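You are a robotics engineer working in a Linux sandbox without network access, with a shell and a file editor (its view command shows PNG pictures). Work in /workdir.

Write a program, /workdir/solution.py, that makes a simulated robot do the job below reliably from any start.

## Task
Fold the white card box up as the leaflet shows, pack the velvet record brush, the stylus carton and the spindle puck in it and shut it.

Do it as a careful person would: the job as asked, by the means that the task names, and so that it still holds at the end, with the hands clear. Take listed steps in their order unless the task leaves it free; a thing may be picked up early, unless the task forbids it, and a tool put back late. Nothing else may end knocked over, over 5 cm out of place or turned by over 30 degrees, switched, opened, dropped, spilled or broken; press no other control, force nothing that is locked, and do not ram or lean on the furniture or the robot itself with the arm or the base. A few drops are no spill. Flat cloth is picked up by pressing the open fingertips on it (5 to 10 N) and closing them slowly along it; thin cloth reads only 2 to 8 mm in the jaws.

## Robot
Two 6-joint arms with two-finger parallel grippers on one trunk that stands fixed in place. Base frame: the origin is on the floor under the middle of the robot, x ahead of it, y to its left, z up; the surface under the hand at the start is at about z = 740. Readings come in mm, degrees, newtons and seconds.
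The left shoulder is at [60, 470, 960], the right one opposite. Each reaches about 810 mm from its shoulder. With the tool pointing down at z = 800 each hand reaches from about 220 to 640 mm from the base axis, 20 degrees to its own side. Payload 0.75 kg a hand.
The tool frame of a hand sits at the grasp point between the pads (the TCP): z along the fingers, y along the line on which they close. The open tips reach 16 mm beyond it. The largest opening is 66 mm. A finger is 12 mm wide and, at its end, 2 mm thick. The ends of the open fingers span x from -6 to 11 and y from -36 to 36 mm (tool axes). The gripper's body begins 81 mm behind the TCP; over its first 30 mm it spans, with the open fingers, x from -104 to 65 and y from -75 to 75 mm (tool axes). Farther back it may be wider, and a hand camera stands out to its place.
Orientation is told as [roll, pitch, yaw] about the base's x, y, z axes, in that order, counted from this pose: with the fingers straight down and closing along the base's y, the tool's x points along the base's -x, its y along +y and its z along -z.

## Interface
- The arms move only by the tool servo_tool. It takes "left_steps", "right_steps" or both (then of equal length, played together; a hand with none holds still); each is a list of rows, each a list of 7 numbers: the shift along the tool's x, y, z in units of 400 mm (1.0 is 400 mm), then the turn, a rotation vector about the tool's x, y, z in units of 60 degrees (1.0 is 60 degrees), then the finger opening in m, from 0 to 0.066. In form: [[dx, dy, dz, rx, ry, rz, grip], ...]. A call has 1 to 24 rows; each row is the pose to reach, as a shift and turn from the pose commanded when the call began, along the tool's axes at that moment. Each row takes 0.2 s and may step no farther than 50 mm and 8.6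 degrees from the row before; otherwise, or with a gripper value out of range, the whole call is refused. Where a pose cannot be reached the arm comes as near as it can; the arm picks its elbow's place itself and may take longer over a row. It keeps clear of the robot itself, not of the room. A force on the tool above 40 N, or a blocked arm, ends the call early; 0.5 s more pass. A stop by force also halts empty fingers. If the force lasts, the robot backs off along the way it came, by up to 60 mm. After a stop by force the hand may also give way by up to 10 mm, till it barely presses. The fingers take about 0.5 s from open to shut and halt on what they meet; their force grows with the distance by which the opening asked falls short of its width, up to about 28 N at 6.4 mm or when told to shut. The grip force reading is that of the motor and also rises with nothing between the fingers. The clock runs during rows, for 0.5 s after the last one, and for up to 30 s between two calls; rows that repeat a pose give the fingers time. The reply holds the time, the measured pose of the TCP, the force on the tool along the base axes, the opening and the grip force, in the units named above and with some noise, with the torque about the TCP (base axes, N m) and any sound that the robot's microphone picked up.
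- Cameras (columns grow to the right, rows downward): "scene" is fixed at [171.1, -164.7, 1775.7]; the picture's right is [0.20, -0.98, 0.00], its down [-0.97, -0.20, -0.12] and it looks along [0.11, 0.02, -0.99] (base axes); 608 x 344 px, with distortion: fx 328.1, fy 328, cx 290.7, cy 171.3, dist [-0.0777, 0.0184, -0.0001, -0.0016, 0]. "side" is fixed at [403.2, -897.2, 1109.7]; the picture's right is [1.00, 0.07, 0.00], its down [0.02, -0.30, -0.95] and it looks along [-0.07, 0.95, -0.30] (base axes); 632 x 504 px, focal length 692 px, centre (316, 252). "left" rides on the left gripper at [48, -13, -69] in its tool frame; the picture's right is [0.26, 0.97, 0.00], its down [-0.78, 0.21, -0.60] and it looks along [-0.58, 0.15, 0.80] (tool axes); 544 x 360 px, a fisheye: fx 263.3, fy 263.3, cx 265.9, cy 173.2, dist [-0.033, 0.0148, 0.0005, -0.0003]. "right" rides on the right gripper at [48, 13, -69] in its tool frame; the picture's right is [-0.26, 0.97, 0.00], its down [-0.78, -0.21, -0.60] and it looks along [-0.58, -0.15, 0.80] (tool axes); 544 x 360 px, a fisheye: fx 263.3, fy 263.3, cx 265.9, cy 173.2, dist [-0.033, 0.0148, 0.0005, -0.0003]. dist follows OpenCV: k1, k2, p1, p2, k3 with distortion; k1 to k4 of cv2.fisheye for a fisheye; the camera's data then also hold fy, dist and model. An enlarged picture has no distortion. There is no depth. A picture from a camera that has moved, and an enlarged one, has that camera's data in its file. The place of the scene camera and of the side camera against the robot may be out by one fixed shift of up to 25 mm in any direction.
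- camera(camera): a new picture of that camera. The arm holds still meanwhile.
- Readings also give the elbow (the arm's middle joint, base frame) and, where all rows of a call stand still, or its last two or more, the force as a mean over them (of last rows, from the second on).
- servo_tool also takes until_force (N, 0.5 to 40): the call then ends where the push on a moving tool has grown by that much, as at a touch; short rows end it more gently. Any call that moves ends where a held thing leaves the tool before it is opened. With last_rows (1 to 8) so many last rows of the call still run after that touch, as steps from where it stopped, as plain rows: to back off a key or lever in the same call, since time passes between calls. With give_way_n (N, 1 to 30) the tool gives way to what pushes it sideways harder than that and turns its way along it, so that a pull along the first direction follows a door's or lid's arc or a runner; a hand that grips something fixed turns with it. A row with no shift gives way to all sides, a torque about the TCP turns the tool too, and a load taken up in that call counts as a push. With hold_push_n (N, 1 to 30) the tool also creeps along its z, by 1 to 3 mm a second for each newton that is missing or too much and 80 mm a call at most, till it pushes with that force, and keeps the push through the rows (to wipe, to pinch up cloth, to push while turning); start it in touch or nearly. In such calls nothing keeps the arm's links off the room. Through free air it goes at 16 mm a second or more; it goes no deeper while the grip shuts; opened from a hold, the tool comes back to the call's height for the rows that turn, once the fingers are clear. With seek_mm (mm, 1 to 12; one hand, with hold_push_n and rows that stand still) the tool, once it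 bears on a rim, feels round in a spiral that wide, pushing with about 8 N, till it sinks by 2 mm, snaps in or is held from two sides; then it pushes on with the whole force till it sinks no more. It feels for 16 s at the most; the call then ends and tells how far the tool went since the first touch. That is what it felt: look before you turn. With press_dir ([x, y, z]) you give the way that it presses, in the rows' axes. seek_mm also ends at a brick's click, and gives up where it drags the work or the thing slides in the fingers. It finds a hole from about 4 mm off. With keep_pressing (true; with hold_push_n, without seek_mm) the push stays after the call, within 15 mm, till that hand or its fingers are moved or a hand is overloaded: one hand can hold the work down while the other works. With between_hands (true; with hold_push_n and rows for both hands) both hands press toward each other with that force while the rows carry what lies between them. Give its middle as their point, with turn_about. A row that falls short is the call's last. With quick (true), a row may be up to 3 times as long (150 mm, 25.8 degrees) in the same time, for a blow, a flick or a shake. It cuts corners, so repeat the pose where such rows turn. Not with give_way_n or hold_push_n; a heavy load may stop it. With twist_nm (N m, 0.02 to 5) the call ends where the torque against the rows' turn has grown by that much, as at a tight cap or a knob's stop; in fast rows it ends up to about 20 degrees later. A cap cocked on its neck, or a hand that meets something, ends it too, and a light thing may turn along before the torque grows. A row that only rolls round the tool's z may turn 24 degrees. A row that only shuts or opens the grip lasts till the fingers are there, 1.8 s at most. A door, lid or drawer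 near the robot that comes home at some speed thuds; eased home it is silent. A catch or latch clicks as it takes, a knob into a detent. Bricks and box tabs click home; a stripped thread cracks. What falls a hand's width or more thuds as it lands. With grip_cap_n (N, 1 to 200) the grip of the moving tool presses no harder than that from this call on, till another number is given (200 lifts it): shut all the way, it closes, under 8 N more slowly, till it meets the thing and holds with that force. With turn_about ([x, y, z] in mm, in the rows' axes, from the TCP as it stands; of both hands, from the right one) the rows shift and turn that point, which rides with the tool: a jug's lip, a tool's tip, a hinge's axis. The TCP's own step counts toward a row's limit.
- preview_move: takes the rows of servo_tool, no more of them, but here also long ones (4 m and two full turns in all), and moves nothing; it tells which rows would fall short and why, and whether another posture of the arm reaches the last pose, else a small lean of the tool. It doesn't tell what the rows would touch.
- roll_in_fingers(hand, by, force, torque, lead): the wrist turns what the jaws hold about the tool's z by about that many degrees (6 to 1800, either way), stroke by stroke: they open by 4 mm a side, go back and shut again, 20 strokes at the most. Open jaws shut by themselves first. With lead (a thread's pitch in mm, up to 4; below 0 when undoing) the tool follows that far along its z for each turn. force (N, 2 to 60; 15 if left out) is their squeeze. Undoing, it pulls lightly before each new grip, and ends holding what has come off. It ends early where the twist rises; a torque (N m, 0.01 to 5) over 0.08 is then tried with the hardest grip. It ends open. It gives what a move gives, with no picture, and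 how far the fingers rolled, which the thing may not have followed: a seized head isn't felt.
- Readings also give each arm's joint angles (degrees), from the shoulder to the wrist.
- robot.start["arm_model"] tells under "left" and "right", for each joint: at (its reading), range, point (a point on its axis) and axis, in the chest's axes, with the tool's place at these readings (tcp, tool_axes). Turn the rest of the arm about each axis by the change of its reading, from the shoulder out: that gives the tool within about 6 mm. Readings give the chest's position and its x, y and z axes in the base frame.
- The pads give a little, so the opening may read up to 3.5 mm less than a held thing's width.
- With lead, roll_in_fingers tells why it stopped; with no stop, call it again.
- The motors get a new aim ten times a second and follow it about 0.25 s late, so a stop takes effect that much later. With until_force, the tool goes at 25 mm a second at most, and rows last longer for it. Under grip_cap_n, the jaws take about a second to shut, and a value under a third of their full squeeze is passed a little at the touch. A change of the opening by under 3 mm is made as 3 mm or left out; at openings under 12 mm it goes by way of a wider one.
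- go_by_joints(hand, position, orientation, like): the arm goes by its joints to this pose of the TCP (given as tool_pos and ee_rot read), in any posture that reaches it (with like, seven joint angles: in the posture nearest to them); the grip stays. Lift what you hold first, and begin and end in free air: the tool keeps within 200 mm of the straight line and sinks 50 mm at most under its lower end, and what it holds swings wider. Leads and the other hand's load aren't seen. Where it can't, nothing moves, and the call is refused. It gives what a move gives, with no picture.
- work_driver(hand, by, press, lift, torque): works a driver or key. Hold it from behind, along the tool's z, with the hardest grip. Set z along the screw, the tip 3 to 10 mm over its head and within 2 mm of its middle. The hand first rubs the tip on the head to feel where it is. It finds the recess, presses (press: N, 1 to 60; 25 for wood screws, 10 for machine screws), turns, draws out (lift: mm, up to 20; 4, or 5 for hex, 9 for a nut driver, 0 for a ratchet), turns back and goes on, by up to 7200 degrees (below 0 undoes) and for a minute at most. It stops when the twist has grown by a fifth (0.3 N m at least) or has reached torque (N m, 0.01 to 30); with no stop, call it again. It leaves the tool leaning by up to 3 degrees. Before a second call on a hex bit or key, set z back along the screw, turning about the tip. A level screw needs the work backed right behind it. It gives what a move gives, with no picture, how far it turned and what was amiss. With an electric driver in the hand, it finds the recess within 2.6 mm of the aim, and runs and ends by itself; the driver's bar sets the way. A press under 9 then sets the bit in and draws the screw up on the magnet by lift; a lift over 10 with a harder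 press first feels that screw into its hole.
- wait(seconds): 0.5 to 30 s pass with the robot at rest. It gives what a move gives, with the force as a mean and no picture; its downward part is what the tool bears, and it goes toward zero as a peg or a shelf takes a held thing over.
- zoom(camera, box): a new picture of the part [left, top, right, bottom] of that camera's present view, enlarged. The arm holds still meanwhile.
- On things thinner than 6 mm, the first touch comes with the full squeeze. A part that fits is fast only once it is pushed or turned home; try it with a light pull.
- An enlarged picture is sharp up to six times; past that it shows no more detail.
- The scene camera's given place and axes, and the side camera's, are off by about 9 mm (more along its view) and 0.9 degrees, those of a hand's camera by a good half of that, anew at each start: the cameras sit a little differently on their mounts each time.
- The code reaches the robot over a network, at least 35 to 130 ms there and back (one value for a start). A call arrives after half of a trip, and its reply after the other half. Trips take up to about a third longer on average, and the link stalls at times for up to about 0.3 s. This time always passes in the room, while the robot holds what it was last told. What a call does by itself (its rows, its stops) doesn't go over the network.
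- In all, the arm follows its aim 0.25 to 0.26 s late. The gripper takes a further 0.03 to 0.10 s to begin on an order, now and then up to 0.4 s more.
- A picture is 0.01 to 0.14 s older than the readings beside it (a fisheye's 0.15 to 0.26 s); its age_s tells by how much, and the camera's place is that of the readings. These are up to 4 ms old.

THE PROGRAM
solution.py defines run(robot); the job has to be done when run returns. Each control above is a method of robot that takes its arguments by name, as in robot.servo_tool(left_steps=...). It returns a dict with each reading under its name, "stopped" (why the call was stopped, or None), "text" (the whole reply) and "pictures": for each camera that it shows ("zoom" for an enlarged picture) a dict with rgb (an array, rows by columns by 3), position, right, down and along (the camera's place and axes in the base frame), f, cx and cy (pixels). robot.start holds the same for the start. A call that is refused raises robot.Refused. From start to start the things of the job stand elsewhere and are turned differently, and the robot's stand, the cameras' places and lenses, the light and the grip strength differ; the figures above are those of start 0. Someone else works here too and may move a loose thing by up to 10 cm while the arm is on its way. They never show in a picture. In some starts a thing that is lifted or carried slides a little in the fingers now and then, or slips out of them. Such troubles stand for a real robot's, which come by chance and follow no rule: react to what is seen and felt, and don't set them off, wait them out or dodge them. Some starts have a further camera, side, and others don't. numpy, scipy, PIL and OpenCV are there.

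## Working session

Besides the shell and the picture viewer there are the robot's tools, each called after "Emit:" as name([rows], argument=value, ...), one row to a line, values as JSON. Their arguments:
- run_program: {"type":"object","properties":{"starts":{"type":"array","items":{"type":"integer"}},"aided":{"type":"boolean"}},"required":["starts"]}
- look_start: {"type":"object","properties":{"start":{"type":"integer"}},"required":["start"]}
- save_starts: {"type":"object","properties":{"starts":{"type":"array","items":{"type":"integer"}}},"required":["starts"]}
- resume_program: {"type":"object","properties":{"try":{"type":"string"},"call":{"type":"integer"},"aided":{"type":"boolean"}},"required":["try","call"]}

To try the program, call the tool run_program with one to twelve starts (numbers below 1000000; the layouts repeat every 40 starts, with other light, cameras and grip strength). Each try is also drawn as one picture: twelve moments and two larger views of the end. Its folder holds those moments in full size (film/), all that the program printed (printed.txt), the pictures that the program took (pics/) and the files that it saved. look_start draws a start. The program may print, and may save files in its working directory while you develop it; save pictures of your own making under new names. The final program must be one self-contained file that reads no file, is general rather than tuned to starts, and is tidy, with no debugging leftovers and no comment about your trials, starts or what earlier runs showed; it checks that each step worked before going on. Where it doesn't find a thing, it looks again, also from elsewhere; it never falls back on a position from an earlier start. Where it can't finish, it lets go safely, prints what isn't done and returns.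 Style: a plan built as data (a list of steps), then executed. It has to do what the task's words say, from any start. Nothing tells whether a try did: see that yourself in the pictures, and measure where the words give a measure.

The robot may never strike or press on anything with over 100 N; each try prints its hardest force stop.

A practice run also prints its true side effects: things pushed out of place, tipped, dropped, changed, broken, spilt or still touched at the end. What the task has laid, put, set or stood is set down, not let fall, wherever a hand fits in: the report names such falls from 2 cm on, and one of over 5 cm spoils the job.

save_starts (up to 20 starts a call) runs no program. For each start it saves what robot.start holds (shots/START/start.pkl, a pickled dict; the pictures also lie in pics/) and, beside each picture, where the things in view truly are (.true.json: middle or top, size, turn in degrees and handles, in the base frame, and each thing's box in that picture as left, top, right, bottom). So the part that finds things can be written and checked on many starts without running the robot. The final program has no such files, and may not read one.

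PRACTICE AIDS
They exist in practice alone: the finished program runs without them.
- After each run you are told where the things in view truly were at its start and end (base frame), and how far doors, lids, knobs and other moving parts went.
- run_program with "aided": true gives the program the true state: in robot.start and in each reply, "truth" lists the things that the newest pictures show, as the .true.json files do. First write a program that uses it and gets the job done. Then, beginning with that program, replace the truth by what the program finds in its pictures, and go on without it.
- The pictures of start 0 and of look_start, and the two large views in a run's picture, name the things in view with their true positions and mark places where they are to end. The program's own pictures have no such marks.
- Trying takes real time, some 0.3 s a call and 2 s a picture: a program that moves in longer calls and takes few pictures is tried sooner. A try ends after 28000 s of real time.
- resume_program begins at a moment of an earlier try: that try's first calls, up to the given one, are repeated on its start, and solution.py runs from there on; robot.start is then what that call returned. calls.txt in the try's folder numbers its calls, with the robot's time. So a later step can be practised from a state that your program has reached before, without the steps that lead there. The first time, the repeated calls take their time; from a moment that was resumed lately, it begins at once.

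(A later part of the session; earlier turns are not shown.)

```bash
cd /workdir; ls; ls dev src; cat mk.sh lg.sh; wc -l src/*.py dev/*.py
```

```text
__pycache__
dev
lg.sh
mk.sh
pics
runs
shots
solution.py
src
start0
dev:
an1.py
an2.py
an3.py
an4.py
an5.py
an7.py
an8.py
an9.py
base.py
bot.py
bot2.py
dbg.py
e1.py
e10.py
e11.py
e12.py
e13.py
e14.py
e15.py
e16.py
e2.py
e3.py
e4.py
e5.py
e6.py
e7.py
e8.py
e9.py
flat.py
kin.py
lay.py
mont.py
rect.py
sk.py

src:
a_head.py
b_arm.py
c_box.py
#!/bin/bash
# usage: [CP=runs/NNN*/cp_x.pkl] mk.sh e11  -> dev build
cd /workdir; cat src/*.py dev/dbg.py $(for n in "$@"; do echo dev/$n.py; done) > solution.py
if [ -n "$CP" ]; then f=$(ls $CP | tail -1); echo "STATE='$(base64 -w0 $f)'" >> solution.py; python3 -c "import pickle;print('$f call',pickle.load(open('$f','rb'))['n'])"; else echo "STATE=None" >> solution.py; fi
python3 -m py_compile solution.py
#!/bin/bash
cd /workdir; cat $(ls -d runs/* | tail -${1:-1} | head -1)/log.txt
   83 src/a_head.py
  320 src/b_arm.py
   76 src/c_box.py
   16 dev/an1.py
   10 dev/an2.py
   35 dev/an3.py
   12 dev/an4.py
   16 dev/an5.py
   15 dev/an7.py
   26 dev/an8.py
   16 dev/an9.py
   75 dev/base.py
  118 dev/bot.py
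   36 dev/bot2.py
   98 dev/dbg.py
   19 dev/e1.py
   25 dev/e10.py
   23 dev/e11.py
   17 dev/e12.py
   10 dev/e13.py
    6 dev/e14.py
   21 dev/e15.py
   18 dev/e16.py
   21 dev/e2.py
   19 dev/e3.py
   13 dev/e4.py
   28 dev/e5.py
   21 dev/e6.py
   17 dev/e7.py
   28 dev/e8.py
   25 dev/e9.py
   42 dev/flat.py
   28 dev/kin.py
   15 dev/lay.py
   28 dev/mont.py
   18 dev/rect.py
  201 dev/sk.py
 1595 total
```

```bash
cd /workdir; cat src/a_head.py src/b_arm.py src/c_box.py
```

```text
"""Folds the white card box, packs the brush, the carton and the puck into it and shuts it.

Lengths are in mm, angles in degrees and forces in newtons. The box frame has its origin on the table
under the middle of the box's floor, x toward the right side wall and y toward the lid.
"""
from dataclasses import dataclass, replace

import cv2
import numpy as np
from scipy.spatial.transform import Rotation

HANDS = ("left", "right")
TABLE = 740.0
X, Y, Z = np.eye(3)


class Trouble(Exception):
    """A step that could not be done."""


# ---------------------------------------------------------------- geometry

def unit(v):
    v = np.asarray(v, float)
    return v / np.linalg.norm(v)


def cosd(a):
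    return np.cos(np.radians(a))


def sind(a):
    return np.sin(np.radians(a))


def wrap(a, period=360.0):
    return (a + period / 2) % period - period / 2


def Rx(a):
    c, s = cosd(a), sind(a)
    return np.array([[1, 0, 0], [0, c, -s], [0, s, c]])


def Ry(a):
    c, s = cosd(a), sind(a)
    return np.array([[c, 0, s], [0, 1, 0], [-s, 0, c]])


def Rz(a):
    c, s = cosd(a), sind(a)
    return np.array([[c, -s, 0], [s, c, 0], [0, 0, 1]])


def turn(vector):
    """Rotation matrix of a rotation vector in degrees."""
    return cv2.Rodrigues(np.radians(np.asarray(vector, float)))[0]


def turn_of(R):
    """Rotation vector, in degrees, of a rotation matrix."""
    return np.degrees(Rotation.from_matrix(R).as_rotvec())


@dataclass
class Frame:
    origin: np.ndarray
    axes: np.ndarray

    def __call__(self, *point):
        """Base coordinates of a point, or of an array of points, given in this frame."""
        return np.asarray(point[0] if len(point) == 1 else point, float) @ self.axes.T + self.origin

    def local(self, point):
        return (np.asarray(point, float) - self.origin) @ self.axes

    def child(self, origin, axes):
        return Frame(self(origin), self.axes @ axes)


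def on_table(x, y, yaw):
    return Frame(np.array([x, y, TABLE]), Rz(yaw))


# ---------------------------------------------------------------- the arms

SHOULDER = {"left": np.array([60.0, 470, 960]), "right": np.array([60.0, -470, 960])}
JOINT_SIGN = {"left": np.array([-1.0, 1, 1, -1, 1, -1]), "right": np.ones(6)}
UPPER_ARM, FOREARM, WRIST, ELBOW_BEND = 305.9, 300.0, 199.7, 11.2
JOINT_RANGE = np.array([[-175, 175], [-104, 70], [2, 178], [-175, 175], [-105, 126], [-175, 175.0]])
STIFFNESS = np.array([2.6, 4, 6, 2.7, 2.4, 2])      # N m per degree
DOWN = np.diag([-1.0, 1, -1])                       # the tool at roll, pitch and yaw zero
FLANGE = Ry(90)
TIP = np.array([3.5, 0, 17])                        # middle of the fingers' ends, tool frame
TIP_HALF_WIDTH = 5.0
WIDE = 66.0


def chain(hand, q):
    """Tool position, tool axes, and a point and the axis of each joint."""
    q = np.asarray(q, float) * JOINT_SIGN[hand]
    shoulder = SHOULDER[hand]
    upper = Rz(q[0]) @ Ry(q[1] + ELBOW_BEND)
    elbow = shoulder + upper[:, 2] * UPPER_ARM
    fore = upper @ Ry(q[2] - ELBOW_BEND - 90)
    wrist = elbow + fore[:, 0] * FOREARM
    rolled = fore @ Rx(q[3])
    bent = rolled @ Ry(q[4])
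    R = bent @ Rx(q[5]) @ FLANGE
    points = np.array([shoulder, shoulder, elbow, wrist, wrist, wrist])
    axes = np.array([Z, upper[:, 1], upper[:, 1], fore[:, 0], rolled[:, 1], bent[:, 0]])
    return wrist + R[:, 2] * WRIST, R, points, axes * JOINT_SIGN[hand][:, None]


def forward(hand, q):
    return Frame(*chain(hand, q)[:2])


def inverse(hand, position, R, flipped=False):
    """Joint angles, elbow up, that bring the tool to this pose, or None."""
    w = position - R[:, 2] * WRIST - SHOULDER[hand]
    d = np.linalg.norm(w)
    if not 60 < d < UPPER_ARM + FOREARM - 1:
        return None
    waist = np.degrees(np.arctan2(w[1], w[0]))
    lean = np.degrees(np.arctan2(np.hypot(w[0], w[1]), w[2])
                      - np.arccos((UPPER_ARM ** 2 + d * d - FOREARM ** 2) / (2 * UPPER_ARM * d)))
    bend = 180 - np.degrees(np.arccos((UPPER_ARM ** 2 + FOREARM ** 2 - d * d) / (2 * UPPER_ARM * FOREARM)))
    M = (Rz(waist) @ Ry(lean + bend - 90)).T @ R @ FLANGE.T
    s = -1 if flipped else 1
    wrist = np.degrees([np.arctan2(s * M[1, 0], -s * M[2, 0]), s * np.arccos(np.clip(M[0, 0], -1, 1)),
                        np.arctan2(s * M[0, 1], s * M[0, 2])])
    return np.r_[waist, lean - ELBOW_BEND, bend + ELBOW_BEND, wrist] * JOINT_SIGN[hand]


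def joint_torques(hand, q, point, force):
    """Torques (N m) with which the joints exert a force at a point."""
    _, _, points, axes = chain(hand, q)
    return np.cross(axes, point - points) @ force / 1000


def own_weight(hand, q):
    """Torques (N m) that the arm's weight puts on its joints."""
    _, R, points, axes = chain(hand, q)
    shoulder, elbow, wrist = points[1:4]
    torques = np.zeros(6)
    for at, mass, joints in (((shoulder + elbow) / 2, 0.8, 2), ((elbow + wrist) / 2, 0.7, 3),
                             (wrist + R[:, 2] * 80, 0.9, 6)):
        torques[:joints] -= 9.81e-3 * mass * np.cross(axes, at - points)[:joints, 2]
    return torques


class Slack:
    """How far each soft joint trails its command, by friction and by sag; learnt from free moves."""

    def __init__(self):
        self.terms = np.array([[0.16, 0, 0, 0], [0.55, 0.095, -0.19, 0], [0.25, 0.08, -0.13, 0],
                               [0.2, 0.1, -0.3, 0], [0.26, 0.1, -0.35, 0], [0.18, 0, 0, 0]])
        spread = np.array([[0.04, 0, 0, 0.03], [0.1, 0.015, 0.02, 0.1], [0.07, 0.015, 0.08, 0.15],
                           [0.03, 0.05, 0.1, 0.03], [0.04, 0.05, 0.1, 0.04], [0.03, 0, 0, 0.02]])
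        self.doubt = [np.diag(row ** 2) for row in spread]

    @staticmethod
    def causes(way, weight, load):
        return np.c_[way, way * abs(load), weight, np.ones(6)]

    def __call__(self, way, weight, load):
        return (self.terms * self.causes(way, weight, load)).sum(1)

    def learn(self, joints, way, weight, trail):
        causes = self.causes(way, weight, weight)
        for j in joints:
            gain = self.doubt[j] @ causes[j] / (causes[j] @ self.doubt[j] @ causes[j] + 0.2 ** 2)
            self.terms[j] += gain * np.clip(trail[j] - self.terms[j] @ causes[j], -0.8, 0.8)
            self.doubt[j] -= np.outer(gain, causes[j] @ self.doubt[j])


@dataclass
class Aim:
    """Where a hand is to be.

    point is where the end of one finger (finger: +1 or -1 along the tool's y) or the middle between
    them (0) is to lie, corner which of its corners (+1 or -1 along the tool's x; 0: its middle).
    span is the distance between the fingers, grip the opening asked for, push the force to exert.
    """
    point: np.ndarray
    axes: np.ndarray
    span: float = 0.0
    finger: float = 0.0
    corner: float = 0.0
    grip: float = None
    push: tuple = (0.0, 0.0, 0.0)

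    @property
    def offset(self):
        return TIP + [self.corner * TIP_HALF_WIDTH, self.finger * self.span / 2, 0]

    @property
    def tool(self):
        return Frame(self.point - self.axes @ self.offset, self.axes)

    @property
    def opening(self):
        return self.span if self.grip is None else self.grip

    def moved(self, shift, **changes):
        return replace(self, point=self.point + shift, **changes)

    def seen_as(self, other):
        """The same pose, told by the point of the hand that the other aim uses."""
        same = replace(self, finger=other.finger, corner=other.corner)
        return replace(same, point=self.tool(same.offset))

    def toward(self, other, t):
        start = self.seen_as(other)

        def mix(a, b):
            return np.asarray(a) * (1 - t) + np.asarray(b) * t

        return replace(other, point=mix(start.point, other.point), span=mix(self.span, other.span),
                       axes=self.axes @ turn(turn_of(self.axes.T @ other.axes) * t),
                       grip=mix(self.opening, other.opening), push=mix(self.push, other.push))


class Arm:
    """One arm: its readings, its calibration and what it was last told."""

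    def __init__(self, hand, reply):
        self.hand = hand
        self.offsets = np.zeros(6)      # true joint angles less the readings
        self.mount = np.zeros(6)        # shift and turn of the hand's camera from its nominal place
        self.slack = Slack()
        self.bias = np.zeros(6)         # what the slack misses at this place
        self.way = np.zeros(6)          # the way each joint last moved
        self.read(reply)
        self.rebase(self.opening)

    def read(self, reply):
        hand = self.hand
        coarse = np.array(reply[hand + "_joint angles"], float)[[0, 1, 3, 4, 5, 6]]
        R = Rotation.from_euler("xyz", reply[hand + "_ee_rot"], degrees=True).as_matrix() @ DOWN
        fine = inverse(hand, np.array(reply[hand + "_tool_pos"], float), R, coarse[4] < 0)
        self.q = coarse if fine is None or abs(fine - coarse).max() > 2 else fine
        self.force = np.array(reply[hand + "_wrist_force"], float)
        self.opening = reply[hand + "_opening"]
        self.squeeze = reply[hand + "_finger_force"]

    def rebase(self, grip):
        """Take the measured pose as the commanded one."""
        self.sent, self.goal, self.lead = self.q.copy(), self.q.copy(), np.zeros(6)
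        self.aim = replace(self.now(), grip=grip)

    @property
    def tool(self):
        return forward(self.hand, self.q + self.offsets)

    def now(self, like=None):
        """The measured pose as an aim."""
        aim = Aim(self.tool(TIP), self.tool.axes, self.opening)
        return aim if like is None else aim.seen_as(like)

    def solve(self, aim):
        """Joint readings at which the hand is at the aim, or None."""
        q = inverse(self.hand, aim.tool.origin, aim.axes)
        if q is None:
            return None
        q = q - self.offsets
        return q if ((q > JOINT_RANGE[:, 0] + 4) & (q < JOINT_RANGE[:, 1] - 4)).all() else None

    def command(self, q, aim):
        """Joint angles to ask for so that the soft joints come to rest at q and exert the aim's push."""
        effort = joint_torques(self.hand, q + self.offsets, aim.point, np.asarray(aim.push))
        lead, weight = effort / STIFFNESS, own_weight(self.hand, q)
        self.way = np.clip(self.way + (q + lead - self.goal - self.lead) / 0.12, -1, 1)
        self.goal, self.lead, self.aim = q, lead, aim
        return q + lead + self.slack(self.way, weight, weight - effort) - self.bias

    def adopt(self):
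        """Take the place where the hand has come to rest as its aim, and leave the command as it is."""
        self.aim = replace(self.now(self.aim), span=self.aim.span, grip=self.aim.grip, push=self.aim.push)
        self.bias += self.q - self.goal
        self.goal = self.q.copy()

    def line(self, aims, step, swing):
        """Straight stretches through the aims, as (joint angles, aim) for each row."""
        path, last = [], self.aim
        for aim in aims:
            n = max(np.linalg.norm(aim.point - last.seen_as(aim).point) / step,
                    np.linalg.norm(turn_of(last.axes.T @ aim.axes)) / swing,
                    np.linalg.norm(np.subtract(aim.push, last.push)) / 6, abs(aim.span - last.span) / 14, 1)
            n = int(np.ceil(n - 1e-6))
            path += [last.toward(aim, i / n) for i in range(1, n)] + [aim]
            last = aim
        path = [(self.solve(aim), aim) for aim in path]
        if any(q is None for q, _ in path):
            raise Trouble(f"the {self.hand} hand does not reach {aims[-1].point.round()}")
        return path

    def sweep(self, aims):
        """Like line(), but straight in the joints' angles."""
        path, last = [], self.goal
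        for aim in aims:
            q = self.solve(aim)
            if q is None:
                raise Trouble(f"the {self.hand} hand does not reach {aim.point.round()}")
            n = int(np.ceil(max(abs(q - last) @ [1 / 3, 1 / 3, 1 / 5, 1 / 9, 1 / 9, 1 / 9] / 1.5, 1)))
            path += [(last + (q - last) * i / n, aim) for i in range(1, n + 1)]
            last = q
        return path

    def rows(self, path):
        """Commanded joint angles and openings for a path, in steps that a row may take."""
        out, last = [], self.sent
        for q, aim in path:
            q = self.command(q, aim)
            a, b = forward(self.hand, last), forward(self.hand, q)
            n = int(max(np.linalg.norm(b.origin - a.origin) / 42,
                        np.linalg.norm(turn_of(a.axes.T @ b.axes)) / 7.5)) + 1
            out += [(last + (q - last) * i / n, aim.opening) for i in range(1, n + 1)]
            last = q
        return out


class Arms:
    """Moves the two arms along aims."""

    def __init__(self, robot):
        self.robot = robot
        self.reply = robot.start
        self.arm = {hand: Arm(hand, robot.start) for hand in HANDS}
        self.sounds = []

    def __getitem__(self, hand):
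        return self.arm[hand]

    def take(self, reply):
        self.reply = reply
        for arm in self.arm.values():
            arm.read(reply)

    def anchor(self, hand):
        """Command an absolute pose close by, from which the relative rows can be reckoned."""
        arm = self.arm[hand]
        tool = forward(hand, arm.q)
        position = tool.origin + 4 * Z
        angles = Rotation.from_matrix(tool.axes @ DOWN).as_euler("xyz", degrees=True)
        self.take(self.robot.go_by_joints(hand=hand, position=position.tolist(), orientation=angles.tolist()))
        arm.rebase(arm.aim.opening)
        arm.sent = inverse(hand, position, tool.axes, arm.q[4] < 0)

    def play(self, paths, **options):
        """Run the hands' paths together. Returns whether they ran to their ends."""
        rows = {hand: self.arm[hand].rows(path) for hand, path in paths.items()}
        count = max(map(len, rows.values()))
        for first in range(0, count, 24):
            steps = {}
            for hand, own in rows.items():
                arm = self.arm[hand]
                start, steps[hand + "_steps"] = forward(hand, arm.sent), []
                for i in range(first, min(first + 24, count)):
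                    arm.sent, opening = own[min(i, len(own) - 1)]
                    tool = forward(hand, arm.sent)
                    row = np.r_[start.local(tool.origin) / 400, turn_of(start.axes.T @ tool.axes) / 60,
                                np.clip(opening, 0, WIDE) / 1000]
                    steps[hand + "_steps"].append(row.tolist())
            self.take(self.robot.servo_tool(**steps, **options))
            if self.reply["stopped"]:
                for hand in rows:
                    self.arm[hand].rebase(self.arm[hand].aim.opening)
                return False
        return True

    def move(self, hand, *aims, step=25.0, swing=6.0, rest=1, **options):
        path = self.arm[hand].line(aims, step, swing)
        return self.play({hand: path + path[-1:] * rest}, **options)

    def stay(self, hand, rows=2, **options):
        arm = self.arm[hand]
        return self.play({hand: [(arm.goal, arm.aim)] * rows}, **options)

    def swing_to(self, hand, *aims):
        """A long move through free air."""
        arm = self.arm[hand]
        arm.bias[:] = 0
        path = arm.sweep(aims)
        before = path[-2][0] if len(path) > 1 else arm.goal
        if not self.play({hand: path + path[-1:] * 2}):
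            return False
        arm.slack.learn(np.flatnonzero(abs(arm.goal - before) > 0.12), arm.way, own_weight(hand, arm.q), arm.sent - arm.q)
        return True

    def settle(self, hand, within=1.0, tries=3):
        """Nudge the joints until the hand rests at its aim."""
        arm = self.arm[hand]
        for _ in range(tries):
            if np.linalg.norm(arm.tool(TIP) - arm.aim.tool(TIP)) < within:
                return
            error = arm.goal - arm.q
            off = abs(error) > [0.06, 0.06, 0.08, 0.15, 0.15, 0.3]
            arm.bias -= np.where(off, error, 0) * np.where(np.sign(error) != np.sign(arm.way), 0.7, 0.9)
            arm.way = np.where(off, np.sign(error), arm.way)
            self.stay(hand)



# ---------------------------------------------------------------- the box

CARD = 3.0


@dataclass
class Panel:
    """A panel of the flat blank: its parent, the middle of its crease, the way it points from there."""
    parent: str
    crease: tuple
    heading: float
    outline: list

    @property
    def flat(self):
        """Frame of the crease on the flat blank: x across the panel, y along the crease, z to the inside."""
        return Frame(np.array([*self.crease, CARD / 2]), Rz(self.heading))

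    @property
    def corners(self):
        return self.flat.local([(x, y, CARD / 2) for x, y in self.outline])

    @property
    def length(self):
        return self.corners[:, 0].max()


def mirrored(outline, sx=-1, sy=1):
    return [(sx * x, sy * y) for x, y in outline][::sx * sy]


def both_halves(outline):
    return outline + mirrored(outline)


SIDE = [(86.6, -79.1), (140, -79.1), (140, 79.1), (86.6, 79.1)]
EAR = [(89.8, 78.2), (137.8, 78.2), (137.8, 119), (127.7, 138.6), (89.8, 138.6)]
WING = [(82, 141.5), (92, 143.5), (101, 150), (109, 159), (118, 173.5), (127.3, 191), (127.3, 264.3), (82, 281.4)]
PANELS = {
    "floor": Panel(None, (0, 0), 0, both_halves([(86.6, -81.6), (86.6, 81.6)])),
    "right side": Panel("floor", (86.6, 0), 0, SIDE),
    "left side": Panel("floor", (-86.6, 0), 180, mirrored(SIDE)),
    "right back ear": Panel("right side", (113.8, 78.2), 90, EAR),
    "left back ear": Panel("left side", (-113.8, 78.2), 90, mirrored(EAR)),
    "right front ear": Panel("right side", (113.8, -78.2), -90, mirrored(EAR, 1, -1)),
    "left front ear": Panel("left side", (-113.8, -78.2), -90, mirrored(EAR, -1, -1)),
    "front wall": Panel("floor", (0, -81.6), -90, both_halves([(88, -134.8), (88, -81.6)])),
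    "wall top": Panel("front wall", (0, -134.8), -90, both_halves([(84.2, -141.4), (84.2, -134.8)])),
    "inner wall": Panel("wall top", (0, -141.4), -90, both_halves([(81.2, -193.4), (84, -141.4)])),
    "back wall": Panel("floor", (0, 81.6), 90, both_halves([(87, 81.6), (87, 134.6)])),
    "lid": Panel("back wall", (0, 134.6), 90, both_halves([(82.3, 134.6), (82.3, 288.8)])),
    "right wing": Panel("lid", (82, 228), 0, WING),
    "left wing": Panel("lid", (-82, 228), 180, mirrored(WING)),
    "flap": Panel("lid", (0, 288.8), 90, both_halves([(77.3, 288.8), (65.8, 333.4)])),
}


class Box:
    """Where the box stands and how far each crease is folded."""

    def __init__(self, frame):
        self.frame = frame
        self.angle = {name: 0.0 for name, panel in PANELS.items() if panel.parent}

    def crease(self, name):
        """Frame of a panel's crease, with x where the panel would lie if it were not folded."""
        panel = PANELS[name]
        if not panel.parent:
            return self.frame.child(panel.flat.origin, panel.flat.axes)
        parent = PANELS[panel.parent].flat
        return self.panel(panel.parent).child(parent.local(panel.flat.origin), parent.axes.T @ panel.flat.axes)

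    def panel(self, name):
        return self.crease(name).child(np.zeros(3), Ry(-self.angle.get(name, 0)))
```

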